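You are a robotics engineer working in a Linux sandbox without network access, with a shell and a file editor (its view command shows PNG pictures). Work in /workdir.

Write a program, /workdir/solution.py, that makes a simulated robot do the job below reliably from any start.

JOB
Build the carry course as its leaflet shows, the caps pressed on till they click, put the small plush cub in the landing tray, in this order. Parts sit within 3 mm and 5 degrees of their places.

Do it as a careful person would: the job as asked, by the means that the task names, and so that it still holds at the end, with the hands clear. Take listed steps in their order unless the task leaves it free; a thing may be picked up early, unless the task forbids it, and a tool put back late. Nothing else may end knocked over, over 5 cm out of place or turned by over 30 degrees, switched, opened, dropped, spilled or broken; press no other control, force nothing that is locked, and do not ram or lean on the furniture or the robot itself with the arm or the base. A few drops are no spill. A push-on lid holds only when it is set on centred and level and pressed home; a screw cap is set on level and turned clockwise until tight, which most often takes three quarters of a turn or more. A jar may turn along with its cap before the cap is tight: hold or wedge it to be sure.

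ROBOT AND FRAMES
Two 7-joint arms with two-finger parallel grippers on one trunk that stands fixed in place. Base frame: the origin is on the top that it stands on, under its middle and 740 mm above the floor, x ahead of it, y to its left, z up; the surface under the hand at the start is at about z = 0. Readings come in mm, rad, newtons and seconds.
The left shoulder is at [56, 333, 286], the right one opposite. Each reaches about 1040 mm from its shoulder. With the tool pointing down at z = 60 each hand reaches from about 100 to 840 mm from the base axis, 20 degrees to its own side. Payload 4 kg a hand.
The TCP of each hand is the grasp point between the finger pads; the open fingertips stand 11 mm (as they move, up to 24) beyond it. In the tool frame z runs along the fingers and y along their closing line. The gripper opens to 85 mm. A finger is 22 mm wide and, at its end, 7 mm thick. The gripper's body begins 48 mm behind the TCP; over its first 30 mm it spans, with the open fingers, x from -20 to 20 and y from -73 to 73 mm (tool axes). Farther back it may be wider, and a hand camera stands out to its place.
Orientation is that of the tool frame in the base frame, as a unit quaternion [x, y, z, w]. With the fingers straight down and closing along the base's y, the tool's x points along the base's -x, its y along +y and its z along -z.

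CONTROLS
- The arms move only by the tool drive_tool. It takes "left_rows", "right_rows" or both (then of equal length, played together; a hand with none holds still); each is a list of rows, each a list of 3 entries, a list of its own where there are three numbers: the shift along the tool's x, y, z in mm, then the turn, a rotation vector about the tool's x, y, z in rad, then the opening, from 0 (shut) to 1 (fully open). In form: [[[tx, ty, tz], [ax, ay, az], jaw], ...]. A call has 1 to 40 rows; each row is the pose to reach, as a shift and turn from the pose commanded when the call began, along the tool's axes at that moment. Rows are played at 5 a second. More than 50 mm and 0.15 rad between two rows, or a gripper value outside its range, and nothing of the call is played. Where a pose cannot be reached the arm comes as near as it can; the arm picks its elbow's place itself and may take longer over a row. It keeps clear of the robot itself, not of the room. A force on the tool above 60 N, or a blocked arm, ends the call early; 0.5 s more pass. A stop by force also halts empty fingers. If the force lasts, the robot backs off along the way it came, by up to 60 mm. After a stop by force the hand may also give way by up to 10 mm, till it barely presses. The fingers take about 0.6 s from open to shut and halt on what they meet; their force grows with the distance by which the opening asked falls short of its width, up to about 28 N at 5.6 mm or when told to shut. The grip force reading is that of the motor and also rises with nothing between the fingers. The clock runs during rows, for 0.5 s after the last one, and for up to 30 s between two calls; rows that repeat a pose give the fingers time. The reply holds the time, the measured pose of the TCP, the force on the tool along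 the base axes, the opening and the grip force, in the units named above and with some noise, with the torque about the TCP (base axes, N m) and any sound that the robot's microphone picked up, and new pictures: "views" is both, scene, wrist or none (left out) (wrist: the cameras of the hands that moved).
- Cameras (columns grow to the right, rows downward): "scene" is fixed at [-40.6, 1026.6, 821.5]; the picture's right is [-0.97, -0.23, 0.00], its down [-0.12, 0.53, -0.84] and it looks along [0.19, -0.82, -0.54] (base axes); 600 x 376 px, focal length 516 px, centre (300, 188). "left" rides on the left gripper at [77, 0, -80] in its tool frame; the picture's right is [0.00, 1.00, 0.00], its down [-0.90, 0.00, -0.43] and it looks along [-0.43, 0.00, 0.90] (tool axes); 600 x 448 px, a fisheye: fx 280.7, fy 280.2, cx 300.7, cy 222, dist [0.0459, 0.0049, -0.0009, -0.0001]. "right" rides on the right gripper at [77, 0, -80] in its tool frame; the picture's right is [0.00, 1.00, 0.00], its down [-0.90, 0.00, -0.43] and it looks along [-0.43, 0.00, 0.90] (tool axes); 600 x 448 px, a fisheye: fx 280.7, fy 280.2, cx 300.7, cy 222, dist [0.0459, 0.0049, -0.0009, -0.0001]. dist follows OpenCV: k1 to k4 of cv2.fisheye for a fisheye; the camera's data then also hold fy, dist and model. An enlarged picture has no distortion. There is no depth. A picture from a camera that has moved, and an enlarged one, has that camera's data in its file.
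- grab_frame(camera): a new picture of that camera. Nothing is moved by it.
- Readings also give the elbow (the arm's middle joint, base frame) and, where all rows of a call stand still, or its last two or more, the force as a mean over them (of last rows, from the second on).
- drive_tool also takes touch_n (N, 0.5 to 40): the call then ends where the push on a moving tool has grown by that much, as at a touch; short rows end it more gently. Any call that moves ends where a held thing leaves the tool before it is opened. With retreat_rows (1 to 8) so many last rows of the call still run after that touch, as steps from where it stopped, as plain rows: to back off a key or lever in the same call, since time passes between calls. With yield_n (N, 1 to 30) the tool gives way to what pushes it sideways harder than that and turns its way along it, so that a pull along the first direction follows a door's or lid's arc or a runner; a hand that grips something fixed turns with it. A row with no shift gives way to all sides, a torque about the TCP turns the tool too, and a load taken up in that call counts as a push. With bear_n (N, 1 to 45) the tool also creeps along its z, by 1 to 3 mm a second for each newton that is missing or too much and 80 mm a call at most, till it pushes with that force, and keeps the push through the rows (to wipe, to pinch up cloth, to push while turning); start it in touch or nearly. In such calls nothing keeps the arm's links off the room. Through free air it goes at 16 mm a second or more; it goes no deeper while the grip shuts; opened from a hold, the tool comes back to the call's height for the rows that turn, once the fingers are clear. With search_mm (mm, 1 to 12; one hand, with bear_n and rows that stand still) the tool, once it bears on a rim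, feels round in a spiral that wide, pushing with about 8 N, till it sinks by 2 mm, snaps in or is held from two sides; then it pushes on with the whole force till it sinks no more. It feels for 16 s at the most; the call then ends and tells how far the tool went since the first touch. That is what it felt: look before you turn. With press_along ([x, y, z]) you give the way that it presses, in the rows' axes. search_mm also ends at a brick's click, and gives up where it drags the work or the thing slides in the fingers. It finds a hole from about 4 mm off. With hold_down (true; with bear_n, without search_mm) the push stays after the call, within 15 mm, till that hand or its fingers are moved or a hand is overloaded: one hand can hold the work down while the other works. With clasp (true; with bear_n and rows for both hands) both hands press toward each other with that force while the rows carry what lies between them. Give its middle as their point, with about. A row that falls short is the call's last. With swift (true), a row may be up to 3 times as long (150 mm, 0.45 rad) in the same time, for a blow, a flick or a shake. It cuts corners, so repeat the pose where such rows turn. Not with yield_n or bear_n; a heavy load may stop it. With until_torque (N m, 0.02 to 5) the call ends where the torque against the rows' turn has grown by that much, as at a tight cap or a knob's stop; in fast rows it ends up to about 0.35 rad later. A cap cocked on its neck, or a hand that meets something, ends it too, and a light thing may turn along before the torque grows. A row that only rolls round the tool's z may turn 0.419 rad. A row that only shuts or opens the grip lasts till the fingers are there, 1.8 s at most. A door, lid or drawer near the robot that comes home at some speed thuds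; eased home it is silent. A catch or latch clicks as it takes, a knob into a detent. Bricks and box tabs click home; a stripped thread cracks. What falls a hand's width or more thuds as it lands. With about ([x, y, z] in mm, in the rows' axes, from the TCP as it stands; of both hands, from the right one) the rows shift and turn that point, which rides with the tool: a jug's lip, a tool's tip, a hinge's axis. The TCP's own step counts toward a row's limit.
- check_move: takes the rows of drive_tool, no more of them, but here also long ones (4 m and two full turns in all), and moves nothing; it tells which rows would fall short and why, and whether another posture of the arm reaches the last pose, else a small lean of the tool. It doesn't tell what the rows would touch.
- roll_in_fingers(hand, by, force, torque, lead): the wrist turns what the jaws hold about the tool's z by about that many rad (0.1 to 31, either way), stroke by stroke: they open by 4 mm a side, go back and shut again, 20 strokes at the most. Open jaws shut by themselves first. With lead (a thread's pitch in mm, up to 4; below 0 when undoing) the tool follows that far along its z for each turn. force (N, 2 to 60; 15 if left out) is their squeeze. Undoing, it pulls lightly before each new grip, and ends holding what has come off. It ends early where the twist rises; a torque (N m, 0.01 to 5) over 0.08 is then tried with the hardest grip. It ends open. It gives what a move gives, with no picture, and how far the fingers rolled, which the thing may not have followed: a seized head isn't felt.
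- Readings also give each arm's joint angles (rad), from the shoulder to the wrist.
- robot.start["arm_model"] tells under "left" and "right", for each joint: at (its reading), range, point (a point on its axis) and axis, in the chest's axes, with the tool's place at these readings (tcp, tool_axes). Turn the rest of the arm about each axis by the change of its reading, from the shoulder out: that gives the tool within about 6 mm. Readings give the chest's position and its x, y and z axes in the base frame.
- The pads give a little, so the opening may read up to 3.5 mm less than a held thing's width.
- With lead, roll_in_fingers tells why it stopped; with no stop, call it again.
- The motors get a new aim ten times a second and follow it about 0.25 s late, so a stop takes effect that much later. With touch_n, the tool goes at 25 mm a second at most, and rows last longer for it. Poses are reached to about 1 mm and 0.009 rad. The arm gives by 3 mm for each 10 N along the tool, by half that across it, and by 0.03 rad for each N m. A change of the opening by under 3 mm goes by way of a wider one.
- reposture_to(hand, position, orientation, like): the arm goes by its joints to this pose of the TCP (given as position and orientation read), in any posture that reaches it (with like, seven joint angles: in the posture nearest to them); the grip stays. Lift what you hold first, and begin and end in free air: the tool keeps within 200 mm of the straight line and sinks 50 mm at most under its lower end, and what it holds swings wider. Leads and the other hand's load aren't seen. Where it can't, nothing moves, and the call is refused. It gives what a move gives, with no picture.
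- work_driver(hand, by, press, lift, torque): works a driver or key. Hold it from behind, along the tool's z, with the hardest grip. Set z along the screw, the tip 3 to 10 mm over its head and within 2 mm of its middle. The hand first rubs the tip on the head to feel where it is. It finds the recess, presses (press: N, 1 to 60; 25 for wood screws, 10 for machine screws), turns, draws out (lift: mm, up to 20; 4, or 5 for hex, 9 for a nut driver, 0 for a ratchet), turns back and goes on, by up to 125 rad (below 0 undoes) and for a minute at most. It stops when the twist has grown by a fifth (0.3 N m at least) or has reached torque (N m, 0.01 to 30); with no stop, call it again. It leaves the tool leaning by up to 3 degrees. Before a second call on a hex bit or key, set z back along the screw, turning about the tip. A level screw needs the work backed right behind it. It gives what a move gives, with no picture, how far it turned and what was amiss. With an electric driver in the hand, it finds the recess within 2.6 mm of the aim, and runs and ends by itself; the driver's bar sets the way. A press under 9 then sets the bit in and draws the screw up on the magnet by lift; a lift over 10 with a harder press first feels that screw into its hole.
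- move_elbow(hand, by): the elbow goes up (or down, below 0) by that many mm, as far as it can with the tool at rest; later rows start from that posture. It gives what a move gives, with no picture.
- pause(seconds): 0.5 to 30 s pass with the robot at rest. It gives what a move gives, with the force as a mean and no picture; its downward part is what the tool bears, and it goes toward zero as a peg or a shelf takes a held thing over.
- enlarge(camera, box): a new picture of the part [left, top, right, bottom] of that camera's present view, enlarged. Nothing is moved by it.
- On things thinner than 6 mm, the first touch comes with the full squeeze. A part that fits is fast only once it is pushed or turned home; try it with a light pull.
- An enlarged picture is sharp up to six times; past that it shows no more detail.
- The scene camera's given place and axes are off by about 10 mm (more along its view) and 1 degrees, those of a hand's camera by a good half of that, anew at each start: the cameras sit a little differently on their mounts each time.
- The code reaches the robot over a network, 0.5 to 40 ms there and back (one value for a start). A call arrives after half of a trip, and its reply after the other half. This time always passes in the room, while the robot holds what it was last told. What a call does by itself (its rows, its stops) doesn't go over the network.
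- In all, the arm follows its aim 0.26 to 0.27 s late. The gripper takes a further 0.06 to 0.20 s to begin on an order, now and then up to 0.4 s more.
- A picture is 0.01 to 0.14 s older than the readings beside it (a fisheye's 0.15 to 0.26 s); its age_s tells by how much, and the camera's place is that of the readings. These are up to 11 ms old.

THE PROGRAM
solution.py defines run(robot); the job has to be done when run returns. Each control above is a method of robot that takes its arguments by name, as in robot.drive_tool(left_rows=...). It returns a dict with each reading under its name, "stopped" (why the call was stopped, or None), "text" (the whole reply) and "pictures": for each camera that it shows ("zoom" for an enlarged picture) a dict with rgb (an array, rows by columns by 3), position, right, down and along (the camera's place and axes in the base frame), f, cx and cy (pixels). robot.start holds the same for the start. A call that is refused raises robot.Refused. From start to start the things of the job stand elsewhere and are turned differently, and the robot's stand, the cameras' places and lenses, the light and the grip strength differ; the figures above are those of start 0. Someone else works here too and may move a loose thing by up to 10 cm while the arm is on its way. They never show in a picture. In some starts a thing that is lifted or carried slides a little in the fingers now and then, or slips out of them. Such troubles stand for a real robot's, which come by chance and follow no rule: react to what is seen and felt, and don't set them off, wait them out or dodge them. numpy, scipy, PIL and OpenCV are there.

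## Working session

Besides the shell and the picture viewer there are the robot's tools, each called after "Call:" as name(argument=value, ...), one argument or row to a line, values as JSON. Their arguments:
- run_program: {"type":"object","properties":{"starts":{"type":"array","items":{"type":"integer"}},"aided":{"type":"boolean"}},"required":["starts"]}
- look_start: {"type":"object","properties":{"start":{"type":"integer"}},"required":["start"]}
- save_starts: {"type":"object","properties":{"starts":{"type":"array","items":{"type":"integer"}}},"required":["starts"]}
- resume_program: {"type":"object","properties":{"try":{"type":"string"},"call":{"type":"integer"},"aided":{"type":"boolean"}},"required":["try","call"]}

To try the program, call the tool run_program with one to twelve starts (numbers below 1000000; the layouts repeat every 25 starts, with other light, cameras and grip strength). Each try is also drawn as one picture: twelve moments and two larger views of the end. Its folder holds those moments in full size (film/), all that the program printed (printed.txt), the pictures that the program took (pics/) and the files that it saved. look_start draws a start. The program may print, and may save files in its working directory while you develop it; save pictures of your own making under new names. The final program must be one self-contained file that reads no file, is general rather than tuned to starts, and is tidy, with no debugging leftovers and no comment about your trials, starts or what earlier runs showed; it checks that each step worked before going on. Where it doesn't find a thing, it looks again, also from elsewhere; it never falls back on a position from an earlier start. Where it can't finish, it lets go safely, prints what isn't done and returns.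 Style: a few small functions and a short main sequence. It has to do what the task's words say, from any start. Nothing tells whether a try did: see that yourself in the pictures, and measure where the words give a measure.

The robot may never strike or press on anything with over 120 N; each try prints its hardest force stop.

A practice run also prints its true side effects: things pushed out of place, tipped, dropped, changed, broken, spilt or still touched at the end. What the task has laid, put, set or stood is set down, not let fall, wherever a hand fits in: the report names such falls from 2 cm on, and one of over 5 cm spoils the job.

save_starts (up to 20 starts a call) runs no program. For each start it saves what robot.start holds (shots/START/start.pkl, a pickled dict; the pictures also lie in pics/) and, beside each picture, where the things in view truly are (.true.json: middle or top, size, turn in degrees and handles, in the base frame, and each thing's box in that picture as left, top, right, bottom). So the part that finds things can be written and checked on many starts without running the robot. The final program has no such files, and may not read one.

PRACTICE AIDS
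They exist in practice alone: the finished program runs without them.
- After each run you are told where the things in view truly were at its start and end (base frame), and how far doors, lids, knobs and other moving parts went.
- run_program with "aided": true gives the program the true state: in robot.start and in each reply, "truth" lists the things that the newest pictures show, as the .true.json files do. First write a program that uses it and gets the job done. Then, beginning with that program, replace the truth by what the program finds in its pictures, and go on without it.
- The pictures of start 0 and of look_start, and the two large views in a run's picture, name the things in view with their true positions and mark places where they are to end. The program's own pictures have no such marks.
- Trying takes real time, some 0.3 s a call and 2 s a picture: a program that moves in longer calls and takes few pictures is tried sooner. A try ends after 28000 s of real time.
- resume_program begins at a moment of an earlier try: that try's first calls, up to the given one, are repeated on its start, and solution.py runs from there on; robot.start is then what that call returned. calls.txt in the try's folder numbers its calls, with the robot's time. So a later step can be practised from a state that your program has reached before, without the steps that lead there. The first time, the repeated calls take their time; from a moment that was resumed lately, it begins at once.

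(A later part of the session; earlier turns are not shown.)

```bash
cd /workdir; cat dev/p3_vision.py dev/p4_arm.py
```

```text
# ---------------------------------------------------------------------------- seeing

CELL = 3
PLAN = np.dstack(np.meshgrid(np.arange(-201, 700, CELL), np.arange(-651, 652, CELL), indexing="ij"))
TABLE_COLOUR = np.array([135, 150, 160], np.float32)
HUES = {    # middle and half range of the hue in degrees, least and most saturation
    "red": (2, 12, 0.35, 2), "orange": (22, 6.5, 0.45, 2), "wood": (34, 5.5, 0.35, 2),
    "yellow": (51, 11, 0.5, 2), "green": (125, 30, 0.3, 2), "blue": (217, 15, 0.55, 2),
    "table": (205, 35, 0.07, 0.35)}
FLAT = (30, 30, 0, 0, 0, 0.3)       # how far a first guess may be off, for a thing that lies flat
LENS = (6, 6, 6, 0.012, 0.012, 0.012, 0.003)


def likeness(rgb, colour):
    """How much each colour looks like the named one, from 0 to 1."""
    def above(value, limit, soft):
        return np.clip(0.5 + (value - limit) / soft, 0, 1)

    if colour == "striped":
        return np.maximum(likeness(rgb, "red"), likeness(rgb, "white"))
    hue, saturation, value = cv2.split(cv2.cvtColor(np.nan_to_num(rgb), cv2.COLOR_RGB2HSV))
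    if colour == "dark":
        return above(95, value, 40) * above(0.5, saturation, 0.2) * np.isfinite(rgb[..., 0])
    if colour == "white":
        warmth = (rgb[..., 0] - rgb[..., 2]) / (value + 1)
        return above(0.28, saturation, 0.1) * above(np.nan_to_num(warmth), -0.04, 0.06) * above(value, 110, 30)
    middle, spread, least, most = HUES[colour]
    return (above(spread, abs((hue - middle + 180) % 360 - 180), 4) * above(value, 35, 20)
            * above(saturation, least, least / 2) * above(most, saturation, 0.1))


class Camera:
    """What is learnt of a hand camera: its colour cast, and how it truly sits and magnifies."""

    def __init__(self):
        self.gain = np.ones(3, np.float32)
        self.error = np.zeros(7)


class View:
    """One picture of a hand camera."""

    def __init__(self, picture, camera, given=None):
        self.data, self.camera, self.given = picture, camera, given
        if given is None:
            axes = np.array([picture[axis] for axis in ("right", "down", "along")]).T
            self.given = frame(picture["position"], Rotation.from_matrix(axes).as_rotvec())
        self.rgb = cv2.GaussianBlur(picture["rgb"].astype(np.float32), (0, 0), 0.8)

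    def eye(self):
        return self.given @ frame(self.camera.error[:3], self.camera.error[3:6])

    def project(self, points):
        data, seen = self.data, apply(inv(self.eye()), points)
        if "dist" in data:
            aside = np.hypot(seen[..., 0], seen[..., 1]) + 1e-9
            angle = np.arctan2(aside, seen[..., 2])
            scale = angle * np.polyval([*data["dist"][::-1], 1], np.minimum(angle, 1.3) ** 2) / aside
        else:
            scale = 1 / np.maximum(seen[..., 2], 1e-3)
        focal = np.array([data["f"], data.get("fy", data["f"])]) * (1 + self.camera.error[6])
        return seen[..., :2] * scale[..., None] * focal + (data["cx"], data["cy"])

    def colours(self, pixels):
        """The colours at a table of pixel places; nan outside the picture."""
        found = cv2.remap(self.rgb, pixels.astype(np.float32), None, cv2.INTER_LINEAR,
                          borderValue=(np.nan,) * 3)
        if "dist" in self.data:
            found[norm(pixels - (self.data["cx"], self.data["cy"]), axis=-1) > 310] = np.nan
        return found * self.camera.gain

    def plan(self, height):
        """The picture as a map of the level plane at that height."""
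        return self.colours(self.project(np.dstack([PLAN, np.full(PLAN.shape[:2], height)])))

    def balance(self):
        """Take the camera's colour cast from the table top."""
        rgb = self.plan(0)[(abs(PLAN - (250, 0)) < (200, 430)).all(-1)]
        grey = rgb[(rgb.max(1) > 50) & (rgb.min(1) > 0.6 * rgb.max(1))]
        self.camera.gain = self.camera.gain * TABLE_COLOUR / np.median(grey, axis=0)


def stencil(patches, yaw):
    """Weights that add up a turned pattern of patches, one table for each colour."""
    size = int(max(np.hypot(abs(x) + a, abs(y) + b) for _, x, y, a, b, _ in patches) / CELL) + 1
    cells = np.dstack(np.mgrid[-size:size + 1, -size:size + 1]) * CELL @ level(yaw=yaw)[:2, :2]
    tables = {}
    for colour, x, y, length, width, weight in patches:
        cover = np.clip(((length, width) - abs(cells - (x, y))) / CELL + 0.5, 0, 1).prod(-1)
        tables[colour] = tables.get(colour, 0) + weight * cover / cover.sum()
    return tables


def matches(view, kind, floor=0, near=None, least=0.5):
    """Poses at which the kind's colour pattern shows in the view, the best first."""
    plan = view.plan(floor + kind.patch_height)
    maps = {colour: likeness(plan, colour) for colour in {patch[0] for patch in kind.patches}}
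    scores = np.array([sum(cv2.filter2D(maps[colour], -1, table, borderType=cv2.BORDER_CONSTANT)
                           for colour, table in stencil(kind.patches, yaw).items()) for yaw in kind.yaws])
    best = scores.max(0)
    if near is not None:
        best[norm(PLAN - near[:2, 3], axis=-1) > 30] = 0
    for _ in range(6):
        cell = np.unravel_index(best.argmax(), best.shape)
        if best[cell] < least:
            return
        yield level(*PLAN[cell], floor, kind.yaws[scores[:, cell[0], cell[1]].argmax()])
        best[norm(PLAN - PLAN[cell], axis=-1) < 20] = 0


def outline(cloud, eye):
    """Points on a convex cloud's outline as seen from eye, and the outline's direction at each."""
    towards = Rotation.align_vectors([(0, 0, 1)], [cloud.mean(0) - eye])[0]
    rays = towards.apply(cloud - eye)
    flat = 1000 * rays[:, :2] / np.maximum(rays[:, 2:], 1)
    corners = cloud[cv2.convexHull(flat.astype(np.float32), returnPoints=False).ravel()]
    sides = np.roll(corners, -1, axis=0) - corners
    lengths = norm(sides, axis=1)
    ends = np.cumsum(lengths)
    along = np.linspace(0, ends[-1], int(np.clip(ends[-1] / 1.5, 24, 160)) + 2)[1:-1]
    side = np.searchsorted(ends, along)
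    ways = sides[side] / lengths[side, None]
    return corners[side] + ways * (along - ends[side] + lengths[side])[:, None], ways


def edges(view, cloud, colour, pose, reach):
    """Look up to reach mm across a shape's outline for its edge.

    Gives rows of: the point on the shape (3), the edge's pixel (2), the outward direction (2)
    and whether an edge was found. Points outside the picture are left out.
    """
    eye = apply(inv(pose), view.eye()[:3, 3])
    points, ways = outline(cloud, eye)
    pixels = view.project(apply(pose, points))
    along = view.project(apply(pose, points + 0.1 * ways)) - pixels
    outward = along[:, ::-1] * (1, -1) / (norm(along, axis=1, keepdims=True) + 1e-9)
    span = int(np.clip(reach * view.data["f"] / norm(cloud.mean(0) - eye), 2, 60))
    steps = np.arange(-span - 3, span + 4)
    rgb = view.colours(pixels[:, None] + steps[:, None] * outward[:, None])
    change = np.nan_to_num(norm(rgb[:, 2:] - rgb[:, :-2], axis=2))
    before, middle, after = change[:, 1:-3], change[:, 2:-2], change[:, 3:-1]
    strength = middle * (middle >= before) * (middle >= after)
    if colour:
        inside = likeness(rgb, colour)
        strength *= inside[:, :-6] - inside[:, 6:] > 0.4
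    rows = np.arange(len(points))
    best = (np.sqrt(strength) / (1 + (steps[3:-3] / span) ** 2)).argmax(1)
    a, b, c = before[rows, best], middle[rows, best], after[rows, best]
    across = best - span + np.clip((c - a) / (2 * (2 * b - a - c) + 1e-6), -0.5, 0.5)
    found = np.c_[points, pixels + across[:, None] * outward, outward, strength[rows, best] > 5]
    return found[np.isfinite(rgb[:, span + 3, 0])]


def fit(views, shapes, guess, slack, pivot=None, reaches=(8, 4, 2, 1, 1)):
    """Move a guessed pose till the shapes lie on the edges in the views.

    slack tells how far the guess may be off along and about the pivot's axes; seven more values
    let the camera's error be learnt too. Gives the pose and the share of outline that was found.
    """
    camera, pivot = views[0].camera, guess if pivot is None else pivot
    scales, first_error = np.r_[slack, np.zeros(13 - len(slack))], camera.error
    basis = np.diag(scales)[scales > 0]

    def state(x):
        change = x @ basis
        camera.error = first_error + change[6:]
        return pivot @ frame(change[:3], change[3:6]) @ inv(pivot) @ guess

    def misfit(x):
        pose = state(x)
        return np.concatenate([((view.project(apply(pose, e[:, :3])) - e[:, 3:5]) * e[:, 5:7]).sum(1)
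                               for view, e in zip(views, seen)])

    x = np.zeros(len(basis))
    for reach in reaches:
        seen = [np.vstack([edges(view, *shape, state(x), reach) for shape in shapes]) for view in views]
        found = np.concatenate([e[:, 7] for e in seen])
        zoom = np.concatenate([np.full(len(e), view.data["f"] / apart(view.eye(), guess))
                               for view, e in zip(views, seen)])
        spread = np.maximum(0.35 * reach * zoom, 0.6)
        for _ in range(3):
            miss = misfit(x)
            slopes = np.array([misfit(x + 1e-3 * unit) - miss for unit in np.eye(len(x))]) / 1e-3
            weights = found / (spread ** 2 + miss ** 2) / 4
            x -= np.linalg.solve(slopes * weights @ slopes.T + np.eye(len(x)), slopes * weights @ miss + x)
    share = (found * (abs(misfit(x)) < np.maximum(0.5 * zoom, 1))).sum() / max(len(found), 30)
    return state(x), share


# ---------------------------------------------------------------------------- moving

WIDE_OPEN = 85
MARGIN = 22         # room that the hand keeps on its way


class Arm:
    """One arm with its hand, its camera and what it holds."""

    def __init__(self, robot, side):
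        self.robot, self.side, self.camera = robot, side, Camera()
        self.sign = 1 if side == "left" else -1
        self.shoulder = np.array([60, 330 * self.sign, 286])
        self.opening, self.board = WIDE_OPEN, None
        self.held = self.grip = None        # the thing in the hand, and the tool's pose on it
        self.read(robot.start)
        self.aim = self.pose
        self.sample = robot.start["pictures"][side]
        self.mount = inv(self.pose) @ View(self.sample, self.camera).given

    def read(self, reply):
        turn = Rotation.from_quat(reply[f"{self.side}_orientation"]).as_rotvec()
        self.pose = frame(reply[f"{self.side}_position"], turn)
        self.gap = reply[f"{self.side}_finger_gap"]
        self.roll = self.sign * reply[f"{self.side}_joint angles"][6]

    def rows(self, poses):
        rows, last = [], np.zeros(3)
        for pose in poses:
            shift, turn = offset(self.aim, pose)
            if norm(turn - last) > np.pi:
                turn *= 1 - 2 * np.pi / norm(turn)
            rows.append([shift.tolist(), turn.tolist(), self.opening / WIDE_OPEN])
            last = turn
        return {f"{self.side}_rows": rows}

    def can_follow(self, poses):
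        picked = np.unique(np.linspace(0, len(poses) - 1, 40).round().astype(int))
        try:
            text = self.robot.check_move(**self.rows([poses[i] for i in picked]))["text"]
        except self.robot.Refused as refusal:
            note("check refused", refusal)  #D
            return False
        if "fall short" in text: note("check", text)  #D
        return "fall short" not in text

    def drive(self, poses, **options):
        """Go through the poses and give the last reply; only a touch that was asked for may stop it."""
        for first in range(0, len(poses), 18):
            some = poses[first:first + 18]
            reply = self.robot.drive_tool(**self.rows(some), **options)
            self.read(reply)
            astray = apart(self.pose, some[-1]) > 15
            self.aim = self.pose if reply["stopped"] or astray or "bear_n" in options else some[-1]
            if self.held and self.gap < self.held.kind.width / 2:
                name, self.held = self.held.kind.name, None
                raise Trouble(f"the {name} is not in the fingers")
            if reply["stopped"] and options:
                break
            if reply["stopped"] or (astray and not options):
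                raise Trouble(f"the {self.side} arm did not get through: {reply['stopped']}")
        return reply

    def move(self, pose, step=20, **options):
        return self.drive(between(self.aim, pose, step), **options)

    def settle(self, pose):
        """Move to a pose, and make up for what the arm falls short by."""
        self.drive(between(self.aim, pose, 10) + [pose])
        for _ in range(3):
            miss = pose[:2, 3] - self.pose[:2, 3]
            if norm(miss) < 0.6:
                break
            self.drive([level(*0.7 * miss) @ self.aim] * 2)

    def set_opening(self, opening):
        self.held, self.opening = None, opening
        self.drive([self.aim])

    def look(self, points=None):
        """A picture taken at rest: the whole view, or enlarged round the points."""
        self.drive([self.aim] * 3)
        if points is None:
            return View(self.robot.grab_frame(camera=self.side)["pictures"][self.side], self.camera)
        pixels = View(self.sample, self.camera, self.pose @ self.mount).project(points)
        low, high = pixels.min(0), pixels.max(0)
        half = np.clip((high - low).max() / 2 + 20, 55, 200)
        middle = np.clip((low + high) / 2, half, np.array(self.sample["rgb"].shape[1::-1]) - half)
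        box = [int(value) for value in (*(middle - half), *(middle + half))]
        return View(self.robot.enlarge(camera=self.side, box=box)["pictures"]["zoom"], self.camera)

    def balls(self):
        """The hand and its load as balls in the tool frame."""
        if not self.held:
            return hand_balls(self.opening)
        return loaded_balls(self.held.kind, self.grip)

    def azimuth(self, pose):
        """The direction from the shoulder; behind the column it is counted round the outer side."""
        x, y, _ = pose[:3, 3] - self.shoulder
        return wrapped(np.arctan2(y, x) - self.sign * 0.8) + self.sign * 0.8

    def roll_at(self, pose):
        """The last joint's angle at that pose with the elbow up, mirrored for the right arm."""
        return wrapped(np.pi + self.azimuth(backed(pose, 310)) - heading(pose))

    def slack(self, poses):
        """How far the poses keep from the near and the far end of the arm's reach."""
        stretch = norm(np.array(poses)[:, :3] @ (0, 0, -310, 1) - self.shoulder, axis=1)
        return min(stretch.min() - 250, 722 - stretch.max())

    def swing(self, start, end, roll):
        """Poses round the arm's column from start to end, turning the way that the wrist can."""
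        ends = np.array([(norm(pose[:2, 3] - self.shoulder[:2]), self.azimuth(pose), pose[2, 3])
                         for pose in (start, end)])
        change = ends[1] - ends[0]
        yaw = roll + change[1] - wrapped(roll + change[1] - heading(end) + heading(start))
        rest = offset(start, level(yaw=-yaw) @ end)[1]
        count = int(max(norm(change * (1, ends[:, 0].max(), 1)) / 40, (abs(yaw) + norm(rest)) / 0.13)) + 1
        poses = []
        for share in np.arange(1, count + 1) / count:
            radius, azimuth, height = ends[0] + share * change
            poses.append(level(yaw=share * yaw) @ start @ frame(turn=share * rest))
            poses[-1][:3, 3] = (self.shoulder[0] + radius * np.cos(azimuth),
                                self.shoulder[1] + radius * np.sin(azimuth), height)
        return poses

    def routes(self, start, end, roll, balls, solids):
        """Clear ways up from start, round the column and down to end; the lowest first."""
        solids = solids + [TABLE_TOP]
        ends = room([start, end], balls, solids).min(1)
        for height in (0, *range(int(min(start[2, 3], end[2, 3])) + 35, 420, 35)):
            first, last = (raised(pose, max(0, height - pose[2, 3])) for pose in (start, end))
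            route = between(start, first) + self.swing(first, last, roll) + between(last, end)
            away = norm(np.array(route)[:, None, :2, 3] - (start[:2, 3], end[:2, 3]), axis=2)
            needed = np.minimum((ends + 0.25 * away).min(1) - 3, MARGIN)
            if self.slack(route) > 0 and (room(route, balls, solids).min(1) > needed).all():
                yield route

    def travel(self, end, solids):
        for route in islice(self.routes(self.aim, end, self.roll, self.balls(), solids), 4):
            if self.can_follow(route):
                return self.drive(route)
        raise Trouble(f"the {self.side} arm finds no clear way")

    def go_high(self, pose):
        """Rise above everything and go to a high pose, with the elbow up."""
        if apart(self.pose, pose) < 5:
            return
        if self.slack([raised(self.aim, pose[2, 3] - self.aim[2, 3])]) < 0:
            self.move(backed(self.aim, 60))
        self.aim = self.pose
        while self.aim[2, 3] < pose[2, 3] - 15:
            rise = raised(self.aim, min(160, pose[2, 3] - self.aim[2, 3]))
            self.move(rise, 40)
        self.opening = WIDE_OPEN
        self.drive([self.aim])
        like = [-self.sign * self.azimuth(pose), 0.2, 0, 1.6, 0, 1.3, self.sign * self.roll_at(pose)]
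        self.read(self.robot.reposture_to(hand=self.side, position=pose[:3, 3].tolist(), like=like,
                                          orientation=Rotation.from_matrix(pose[:3, :3]).as_quat().tolist()))
        self.aim = pose
```

```bash
cd /workdir; cat dev/p5_scene.py dev/p6_job.py; cat dev/dbg.py dev/t1.py dev/ed.py dev/t4.py
```

```text
# ---------------------------------------------------------------------------- finding things

# High places to look from: side, x, y and heading. The first of each side is its usual one.
LOOKOUTS = [("left", 400, 150, np.pi), ("right", 400, -150, np.pi), ("right", 300, -430, np.pi),
            ("left", 250, 130, np.pi), ("left", 330, 450, np.pi), ("right", 200, 60, 2.5),
            ("left", 60, 640, -1.9), ("left", 480, 330, np.pi), ("right", 480, -330, np.pi)]
HIGH = 350


class Bench:
    """The two arms, and the things that they have seen on the table."""

    def __init__(self, robot):
        self.arms = {side: Arm(robot, side) for side in ("right", "left")}
        self.things = []

    def waiting(self, kind):
        return [thing for thing in self.things if thing.kind is kind and not thing.seated]

    def solids(self, without=None):
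        return ROBOT_SOLIDS + [s for thing in self.things if thing is not without for s in thing.solids()]

    def park(self, arm):
        arm.go_high(downward(290, 480 * arm.sign, HIGH, np.pi))

    def go_to(self, side, x, y, yaw):
        for arm in self.arms.values():
            if arm.side != side:
                self.park(arm)
        self.arms[side].go_high(downward(x, y, HIGH, yaw))
        return self.arms[side]

    def call(self, arm):
        self.go_to(*next(lookout for lookout in LOOKOUTS if lookout[0] == arm.side))

    def floor(self, pose):
        """The height of what lies under a pose: the board or the table."""
        on_board = any((abs(apply(inv(board.pose), pose[:3, 3])[:2]) < (90, 210)).all()
                       for board in self.waiting(BOARD))
        return 16 * on_board

    def hidden(self, view, pose):
        """Whether the leaflet or a seated part stands between the camera and a place."""
        ray = np.linspace((*pose[:2, 3], pose[2, 3] + 15, 4), (*view.eye()[:3, 3], 4), 80)
        screens = [s for thing in self.things if thing.seated or thing.kind is LEAFLET for s in thing.solids()]
        return bool(screens) and room([np.eye(4)], ray, screens).min() < 0

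    def sightings(self, view, kind):
        for floor in (0, 16) if kind.holds else (0,):
            for pose in matches(view, kind, floor):
                if kind.holds and (floor != self.floor(pose) or self.hidden(view, pose)
                                   or apart(view.eye(), pose) > (540 if kind in (TRAY, CUB) else 750)):
                    continue
                pose, share = fit([view], kind.shapes, pose, FLAT) if kind.shapes else (pose, 1)
                note("sight", kind.name, pose, share)  #D
                if share > 0.5:
                    yield Thing(kind, pose)

    def notice(self, view, kind):
        """Bring the list of things of one kind up to date with a view."""
        fresh = []
        missing = kind.count - sum(thing.kind is kind and thing.seated for thing in self.things)
        for thing in chain(islice(self.sightings(view, kind), missing), self.waiting(kind)):
            if all(apart(thing.pose, other.pose) > 18 for other in fresh):
                fresh.append(thing)
        self.things = [thing for thing in self.things if thing.kind is not kind or thing.seated] + fresh[:missing]

    def find(self, kind, side="left"):
        """Look from one high place after another till a thing of that kind is known."""
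        first = next(lookout for lookout in LOOKOUTS if lookout[0] == side)
        for lookout in sorted(LOOKOUTS, key=lambda lookout: lookout is not first):
            view = self.go_to(*lookout).look()
            view.balance()
            for other in (LEAFLET, BAR, CAP, TRAY, CUB) if kind.holds else (kind,):
                if other is not LEAFLET or lookout in LOOKOUTS[:2]:
                    self.notice(view, other)
            if self.waiting(kind):
                return self.waiting(kind)[0]
        raise Trouble(f"the {kind.name} was not found")


def calibrate(bench, arm):
    """Learn how the hand camera sits, and just where the board is, from four views of it."""
    board = bench.find(BOARD, arm.side)
    if not bench.waiting(LEAFLET):
        bench.find(LEAFLET, arm.side)
    bench.call(arm)
    views = [arm.look(board.points())]
    for along, height, turn in ((-110, 170, -1.5), (0, 100, 0), (70, 200, 1.5)):
        spot = board.pose @ level(y=along * arm.sign)
        arm.travel(downward(*spot[:2, 3], height, arm.azimuth(spot) + np.pi + turn * arm.sign), bench.solids())
        views.append(arm.look(apply(spot, block((-90, 90), (-90, 90), (16,)))))
    arm.board, share = fit(views, BOARD.shapes, board.pose, FLAT + LENS)
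    note("calibrated", arm.side, arm.board, share, (arm.camera.error * [1, 1, 1, 1e3, 1e3, 1e3, 1e3]), arm.camera.gain)  #D
    if share < 0.5:
        raise Trouble(f"the {arm.side} camera could not be calibrated on the board")
    board.pose = arm.board


# ---------------------------------------------------------------------------- choosing a grip

TILTS = np.radians([0, -12, 12, -24, 24, 34, -36, -46])


def hover(kind, pose):
    """Where the hand waits before a grip and after it."""
    return backed(pose, 85 if kind in (POST, CUB) else 60)


def lifted(pose):
    return backed(raised(pose, 25), 35)


def above_seat(kind, pose):
    return raised(pose, kind.depth + 26)


def grips(kind):
    """Tool poses on a part, each with its opening and with how much less well it holds."""
    for (x, y, yaw), tilt, (high, tip), (narrow, opening) in product(
            kind.holds, TILTS, enumerate(kind.tip_heights), enumerate(kind.openings)):
        height = tip + 10 * np.cos(tilt) + 11 * abs(np.sin(tilt))
        cost = 5 * abs(tilt) + 3 * high + 1.5 * narrow + 0.08 * min(abs(x), abs(y) if kind is TRAY else 99)
        yield backed(downward(x, y, height, yaw, tilt), 14), opening, cost


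def awkwardness(arm, kind, pose, opening, solids):
    """How tight a pose is for the hand, the arm's reach and its wrist; infinite if it can't be."""
    waiting = hover(kind, pose)
    slack, roll = arm.slack([pose, waiting, raised(lifted(pose), 30)]), abs(arm.roll_at(pose))
    if slack < 0 or roll > 2.85:
        return np.inf
    poses = [pose, backed(pose, 15), backed(pose, 35), waiting, lifted(pose), raised(waiting, 70)]
    clear = room(poses, hand_balls(opening), solids).min(0)
    if clear.min() < 0.5:
        return np.inf
    return np.maximum(20 / (clear + 1) - 0.6, 0).sum() + 40 / (slack + 10) + 2 * max(roll - 1.8, 0)


def plans(arm, thing, seat, solids):
    """Ways for an arm to take a thing to its seat: (cost, grip, opening, seat pose), the best first."""
    kind, found = thing.kind, []
    picks = [(cost + awkwardness(arm, kind, thing.pose @ grip, opening, solids), grip, opening)
             for grip, opening, cost in grips(kind)]
    for cost, grip, opening in sorted((pick for pick in picks if pick[0] < np.inf), key=lambda pick: pick[0])[:60]:
        ends = [arm.board @ seat @ level(yaw=yaw) for yaw in kind.alike]
        costs = [awkwardness(arm, kind, end @ grip, kind.release, solids) + 0.3 * abs(arm.roll_at(end @ grip))
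                 for end in ends]
        if min(costs) < np.inf:
            found.append((cost + min(costs), grip, opening, ends[np.argmin(costs)]))
    return sorted(found, key=lambda plan: plan[0])


def choose(bench, thing, seat):
    """The best arm, grip, opening and seat pose for which the whole way is clear and in reach."""
    kind, solids = thing.kind, bench.solids(without=thing)
    offers = {arm: plans(arm, thing, seat, solids) for arm in bench.arms.values()}
    note("offers", [(a.side, len(o), round(o[0][0], 1) if o else None) for a, o in offers.items()])  #D
    for arm in sorted((arm for arm in offers if offers[arm]),
                      key=lambda arm: offers[arm][0][0] + 2 * (apart(arm.pose, thing.pose) > 600)):
        bench.call(arm)
        for cost, grip, opening, end in offers[arm][:30]:
            pose = thing.pose @ grip
            there = next(arm.routes(arm.aim, hover(kind, pose), arm.roll, hand_balls(opening), bench.solids()), None)
            carry = next(arm.routes(lifted(pose), above_seat(kind, end @ grip), arm.roll_at(pose),
                                    loaded_balls(kind, grip), solids), None)
            if there and carry and arm.can_follow(there + [pose] * 2 + carry + [end @ grip]):
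                note("chosen", arm.side, cost, pose, end @ grip, opening)  #D
                return arm, grip, opening, end
            note("   no", cost, pose, bool(there), bool(carry))  #D
    raise Trouble(f"no hand can get at the {kind.name}")


# ---------------------------------------------------------------------------- the job

IN_FINGERS = (5, 0.3, 5, 0.02, 0.1, 0.01)       # how far a part may have slid, along and about the tool's axes
STEPS = ([(POST, seat) for seat in POST_SEATS] + [(BAR, BAR_SEAT)] + [(CAP, seat) for seat in CAP_SEATS]
         + [(TRAY, TRAY_SEAT), (CUB, CUB_SEAT)])


def measure(arm, thing, slack, pivot=None):
    """The thing's pose from a close look, or None if it does not show where it is thought to be."""
    kind = thing.kind
    if kind is CUB:
        return next(matches(arm.look(), CUB, thing.pose[2, 3], near=thing.pose), None)
    reaches = (3, 2, 1, 1) if kind is POST else (8, 4, 2, 1, 1)
    pose, share = fit([arm.look(thing.points())], kind.shapes, thing.pose, slack, pivot, reaches)
    note("measure", kind.name, thing.pose, "->", pose, share)  #D
    return pose if share > 0.12 else None


def pick(bench, arm, thing, grip, opening):
    """Go to a thing, make sure that it still lies there, and take it up."""
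    kind = thing.kind
    arm.set_opening(opening)
    arm.travel(hover(kind, thing.pose @ grip), bench.solids())
    found = measure(arm, thing, FLAT)
    if found is None or apart(found, thing.pose) > 15:
        bench.things.remove(thing)
        raise Trouble(f"the {kind.name} is no longer where it was")
    thing.pose = found if len(kind.alike) < 3 else level(*found[:3, 3], heading(thing.pose))
    pose = thing.pose @ grip
    arm.settle(backed(hover(kind, pose), -15))
    reply = arm.move(arm.aim @ level(z=apart(arm.pose, pose)), touch_n=4)
    if reply["stopped"] and apart(arm.pose, pose) > 4:
        raise Trouble(f"the fingers met something on their way to the {kind.name}")
    if kind is not CUB:
        found = measure(arm, thing, FLAT)
        if found is None or apart(found, thing.pose) > 3:
            raise Trouble(f"the {kind.name} is not between the fingers")
        thing.pose = found if len(kind.alike) < 3 else level(*found[:3, 3], heading(thing.pose))
    arm.set_opening(0)
    arm.held, arm.grip = thing, inv(thing.pose) @ arm.pose
    aside = (inv(grip) @ arm.grip)[1, 3]
    arm.grip = arm.grip @ level(y=-aside)
    note("gripped", arm.pose, arm.gap, aside)  #D
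    bench.things.remove(thing)
    arm.drive(between(arm.aim, raised(arm.aim, 25), 6) + between(raised(arm.aim, 25), lifted(arm.aim), 12))


def regauge(arm):
    """Measure how the held part sits in the fingers."""
    thing = arm.held
    thing.pose = arm.pose @ inv(arm.grip)
    found = measure(arm, thing, IN_FINGERS, arm.pose @ level(z=14))
    if found is not None:
        arm.grip = inv(found) @ arm.pose


def insert(arm, seat):
    """Lower the held part into its seat by touch; if it stays on the rim, measure and feel again."""
    kind = arm.held.kind
    for attempt in range(5):
        regauge(arm)
        pose = seat @ arm.grip
        arm.settle(raised(pose, kind.depth + 4))
        note("entry", pose, arm.pose)  #D
        heard = arm.move(raised(arm.aim, -kind.depth - 8), touch_n=3).get("heard")
        if arm.pose[2, 3] > pose[2, 3] + 4 and attempt:
            heard = arm.drive([arm.aim] * 3, bear_n=10, search_mm=3).get("heard")
        if kind is CAP and not heard and arm.pose[2, 3] < pose[2, 3] + 6:
            heard = arm.move(raised(arm.aim, -12), 4, touch_n=25).get("heard")
        if heard if kind is CAP else arm.pose[2, 3] < pose[2, 3] + 3:
            return
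        arm.move(raised(pose, kind.depth + 12), 8)
    raise Trouble(f"the {kind.name} does not go into its place")


def lay_down(arm, seat):
    """Lower the soft cub till the tray bears it."""
    arm.settle(raised(seat @ arm.grip, CUB.depth + 15))
    arm.move(raised(seat @ arm.grip, -2), touch_n=7)


def place(bench, arm, seat):
    """Carry the held thing to its seat, put it in, let go and see that it sits there."""
    thing, kind = arm.held, arm.held.kind
    arm.travel(above_seat(kind, seat @ arm.grip), bench.solids())
    (lay_down if kind is CUB else insert)(arm, seat)
    arm.set_opening(kind.release)
    arm.move(hover(kind, arm.aim), 12)
    thing.pose = seat
    found = measure(arm, thing, (2, 2, 3, 0.03, 0.03, 0.03) if len(kind.alike) < 3 else (0.5, 0.5, 3, 0, 0, 0))
    note("seated", found)  #D
    if found is None or apart(found, seat) > (20 if kind is CUB else 3):
        raise Trouble(f"the {kind.name} does not sit in its place")
    thing.seated = True
    bench.things.append(thing)


def install(bench, kind, seat):
    """Get one thing into its seat, beginning anew when something goes wrong."""
    for _ in range(5):
        thing = bench.find(kind, "right" if kind is TRAY else "left")
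        arm, grip, opening, end = choose(bench, thing, seat)
        try:
            pick(bench, arm, thing, grip, opening)
            return place(bench, arm, end)
        except Trouble as trouble:
            print(f"{trouble}; trying again")
            if arm.held: raise  #D
            arm.set_opening(opening)
            arm.move(hover(kind, arm.aim))
    raise Trouble(f"the {kind.name} could not be put in its place")


def run(robot):
    robot = Spy(robot)  #D
    bench, done = Bench(robot), 0
    try:
        for arm in bench.arms.values():
            calibrate(bench, arm)
        holder = bench.find(HOLDER)
        bench.things += [Thing(POST, holder.pose @ hole) for hole in HOLDER_HOLES]
        for kind, seat in STEPS:
            install(bench, kind, seat)
            done += 1
        print("The course is built and the cub lies in the tray.")
    except (Trouble, robot.Refused) as trouble:
        print(f"Stopped: {trouble}. Not done:", ", ".join(kind.name for kind, _ in STEPS[done:]))
        return  #D
    for arm in bench.arms.values():
        bench.park(arm)
def show(T): return f'({T[0,3]:.1f},{T[1,3]:.1f},{T[2,3]:.1f} y{np.degrees(heading(T)):.1f} t{np.degrees(np.arccos(np.clip(abs(T[2,2]),0,1))):.1f})'
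CALLS=[0,0.0,0]
def note(*a):
    print(f'[{CALLS[0]} {CALLS[1]:.0f}s]',*[show(x) if isinstance(x,np.ndarray) and x.shape==(4,4) else (np.round(np.array(x,float),2).tolist() if isinstance(x,(np.ndarray,float,np.floating)) else x) for x in a])
class Spy:
    def __init__(s,r): s.r=r; s.start=r.start; s.Refused=r.Refused; s.old={}
    def __getattr__(s,name):
        def call(**kw):
            CALLS[0]+=1
            r=getattr(s.r,name)(**kw)
            CALLS[1]=r.get('time',CALLS[1])
            h=kw.get('hand') or ('left' if 'left_rows' in kw else 'right')
            if (name=='drive_tool' and (r['stopped'] or len(kw)>1 or r.get('heard'))):
                note('  ',name[:5],h,{k:v for k,v in kw.items() if k in('touch_n','bear_n','search_mm')},r[h+'_position'],'F',r[h+'_force'],'gap',r[h+'_finger_gap'],(r['stopped'] or '')[11:80],r.get('heard',''))
            return r
        return call

import pickle as _pk
FITS=[]
_fit=fit
def fit(views,shapes,guess,slack,pivot=None,reaches=(8,4,2,1,1)):
    e0=views[0].camera.error.copy()
    out=_fit(views,shapes,guess,slack,pivot,reaches)
    if all('dist' not in v.data for v in views) and isinstance(CALLS[0],int) and CALLS[0]:
        kind=[k.name for k in (BOARD,HOLDER,POST,BAR,CAP,TRAY) if k.shapes is shapes]
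        FITS.append(dict(call=CALLS[0],kind=kind and kind[0],pics=[{**v.data,'rgb':cv2.imencode('.jpg',v.data['rgb'],[1,97,cv2.IMWRITE_JPEG_SAMPLING_FACTOR,cv2.IMWRITE_JPEG_SAMPLING_FACTOR_444])[1]} for v in views],gain=views[0].camera.gain,error=e0,guess=guess,slack=slack,pivot=pivot,out=out))
        _pk.dump(FITS,open('fits.pkl','wb'))
    return out
import sys,pickle,time,json; sys.path.insert(0,'dev')
exec(''.join(open(f'dev/{n}.py').read() for n in ('p1_geometry','p2_things','p3_vision','p4_arm','p5_scene','p6_job','dbg')))
np.set_printoptions(suppress=True,linewidth=200,precision=2)
from sheet import sheet
def draw(view,shapes,pose,reach=1):
    im=view.data['rgb'].copy()
    for s in shapes:
        e=edges(view,*s,pose,reach); uv=view.project(apply(pose,e[:,:3]))
        for u,r in zip(uv,e):
            ok=r[7] and norm(u-r[3:5])<max(1,0.5*view.data['f']/apart(view.eye(),pose))
            cv2.circle(im,tuple(np.round(u).astype(int)),1,(0,255,0) if ok else (255,0,255),-1)
    return im

from PIL import Image
import glob
def load(run,n,cam=None):
    d=glob.glob(f'/workdir/runs/{run}*')[0]
    f=glob.glob(f'{d}/pics/{n:03d}_*.json'); f=[x for x in f if 'true' not in x][0]
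    j=json.load(open(f)); j=j.get('camera',j) if isinstance(j.get('camera'),dict) else j
    p={k:(np.array(v) if isinstance(v,list) else v) for k,v in j.items()}; p['rgb']=np.array(Image.open(f[:-4]+'png').convert('RGB'))
    return View(p,cam or Camera())
KINDS={k.name:k for k in (BOARD,HOLDER,POST,BAR,CAP,TRAY)}
def fits(run):
    out=[]
    for d in sorted(glob.glob(f'/workdir/runs/{run}*/fits.pkl')):
        for e in pickle.load(open(d,'rb')):
            c=Camera(); c.gain=e['gain']; c.error=e['error'].copy(); e['cam']=c; e['run']=d.split('/')[-2]
            e['views']=lambda e=e,c=c:[View({**p,'rgb':cv2.imdecode(p['rgb'],1)},c) for p in e['pics']]
            out.append(e)
    return out
def edit(f,*pairs):
    import glob
    f=glob.glob(f'/workdir/dev/{f}*.py')[0]
    s=open(f).read()
    for a,b in zip(pairs[::2],pairs[1::2]):
        assert s.count(a)==1,(s.count(a),a)
        s=s.replace(a,b)
    open(f,'w').write(s)
exec(open('dev/t1.py').read())
from col import truth
class Fake:
    Refused=ValueError
    def __init__(s,n): s.start=pickle.load(open(f'shots/{n}/start.pkl','rb'))
def setup(n,robot=None):
    b=Bench(robot or Fake(n)); T=truth(n)
    bx=[t for t in T if 'cub' in t['name']][0]['centre'][0]; B=level(bx,0)
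    for a in b.arms.values(): a.board=B
    b.things=[Thing(BOARD,B),Thing(HOLDER,level(bx+80,290,0,np.pi/2)),Thing(CUB,level(bx,125,16,np.pi/2))]
    b.things+=[Thing(POST,b.things[1].pose@h) for h in HOLDER_HOLES]
    for t in T:
        x,y,z=t['centre']; a=np.radians(t.get('yaw',0))
        if 'cap' in t['name']: b.things.append(Thing(CAP,level(x,y)))
        if 'bar' in t['name']: b.things.append(Thing(BAR,level(x,y,0,a+np.pi/2)))
        if 'tray' in t['name']: b.things.append(Thing(TRAY,level(x,y,0,a)))
        if 'leaf' in t['name']: b.things.append(Thing(LEAFLET,level(x,y,0,a+np.pi/2)@level(-96)))
    return b
if __name__=='__main__':
  for n in map(int,sys.argv[1:]):
    b=setup(n); print('start',n)
    for kind,seat in STEPS:
        th=b.waiting(kind)[0]; sol=b.solids(th); t=time.time(); out=[]
        for a in b.arms.values():
            P=plans(a,th,seat,sol); ok=None
            lo=next(l for l in LOOKOUTS if l[0]==a.side); S=downward(*lo[1:3],HIGH,lo[3])
            for i,(c,g,o,e) in enumerate(P[:30]):
                p=th.pose@g
                r1=next(a.routes(S,hover(kind,p),a.roll_at(S),hand_balls(o),b.solids()),None)
                r2=next(a.routes(lifted(p),above_seat(kind,e@g),a.roll_at(p),loaded_balls(kind,g),sol),None)
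                if r1 and r2: ok=f'{a.side[0]}{i} {c:.1f} {show(p)} o{o} h{max(q[2,3] for q in r2):.0f}'; break
            out.append(ok or f'{a.side[0]} none/{len(P)}')
        print('  ',kind.name,' | '.join(out),f'{time.time()-t:.0f}s')
        th.pose=a.board@seat; th.seated=True
```

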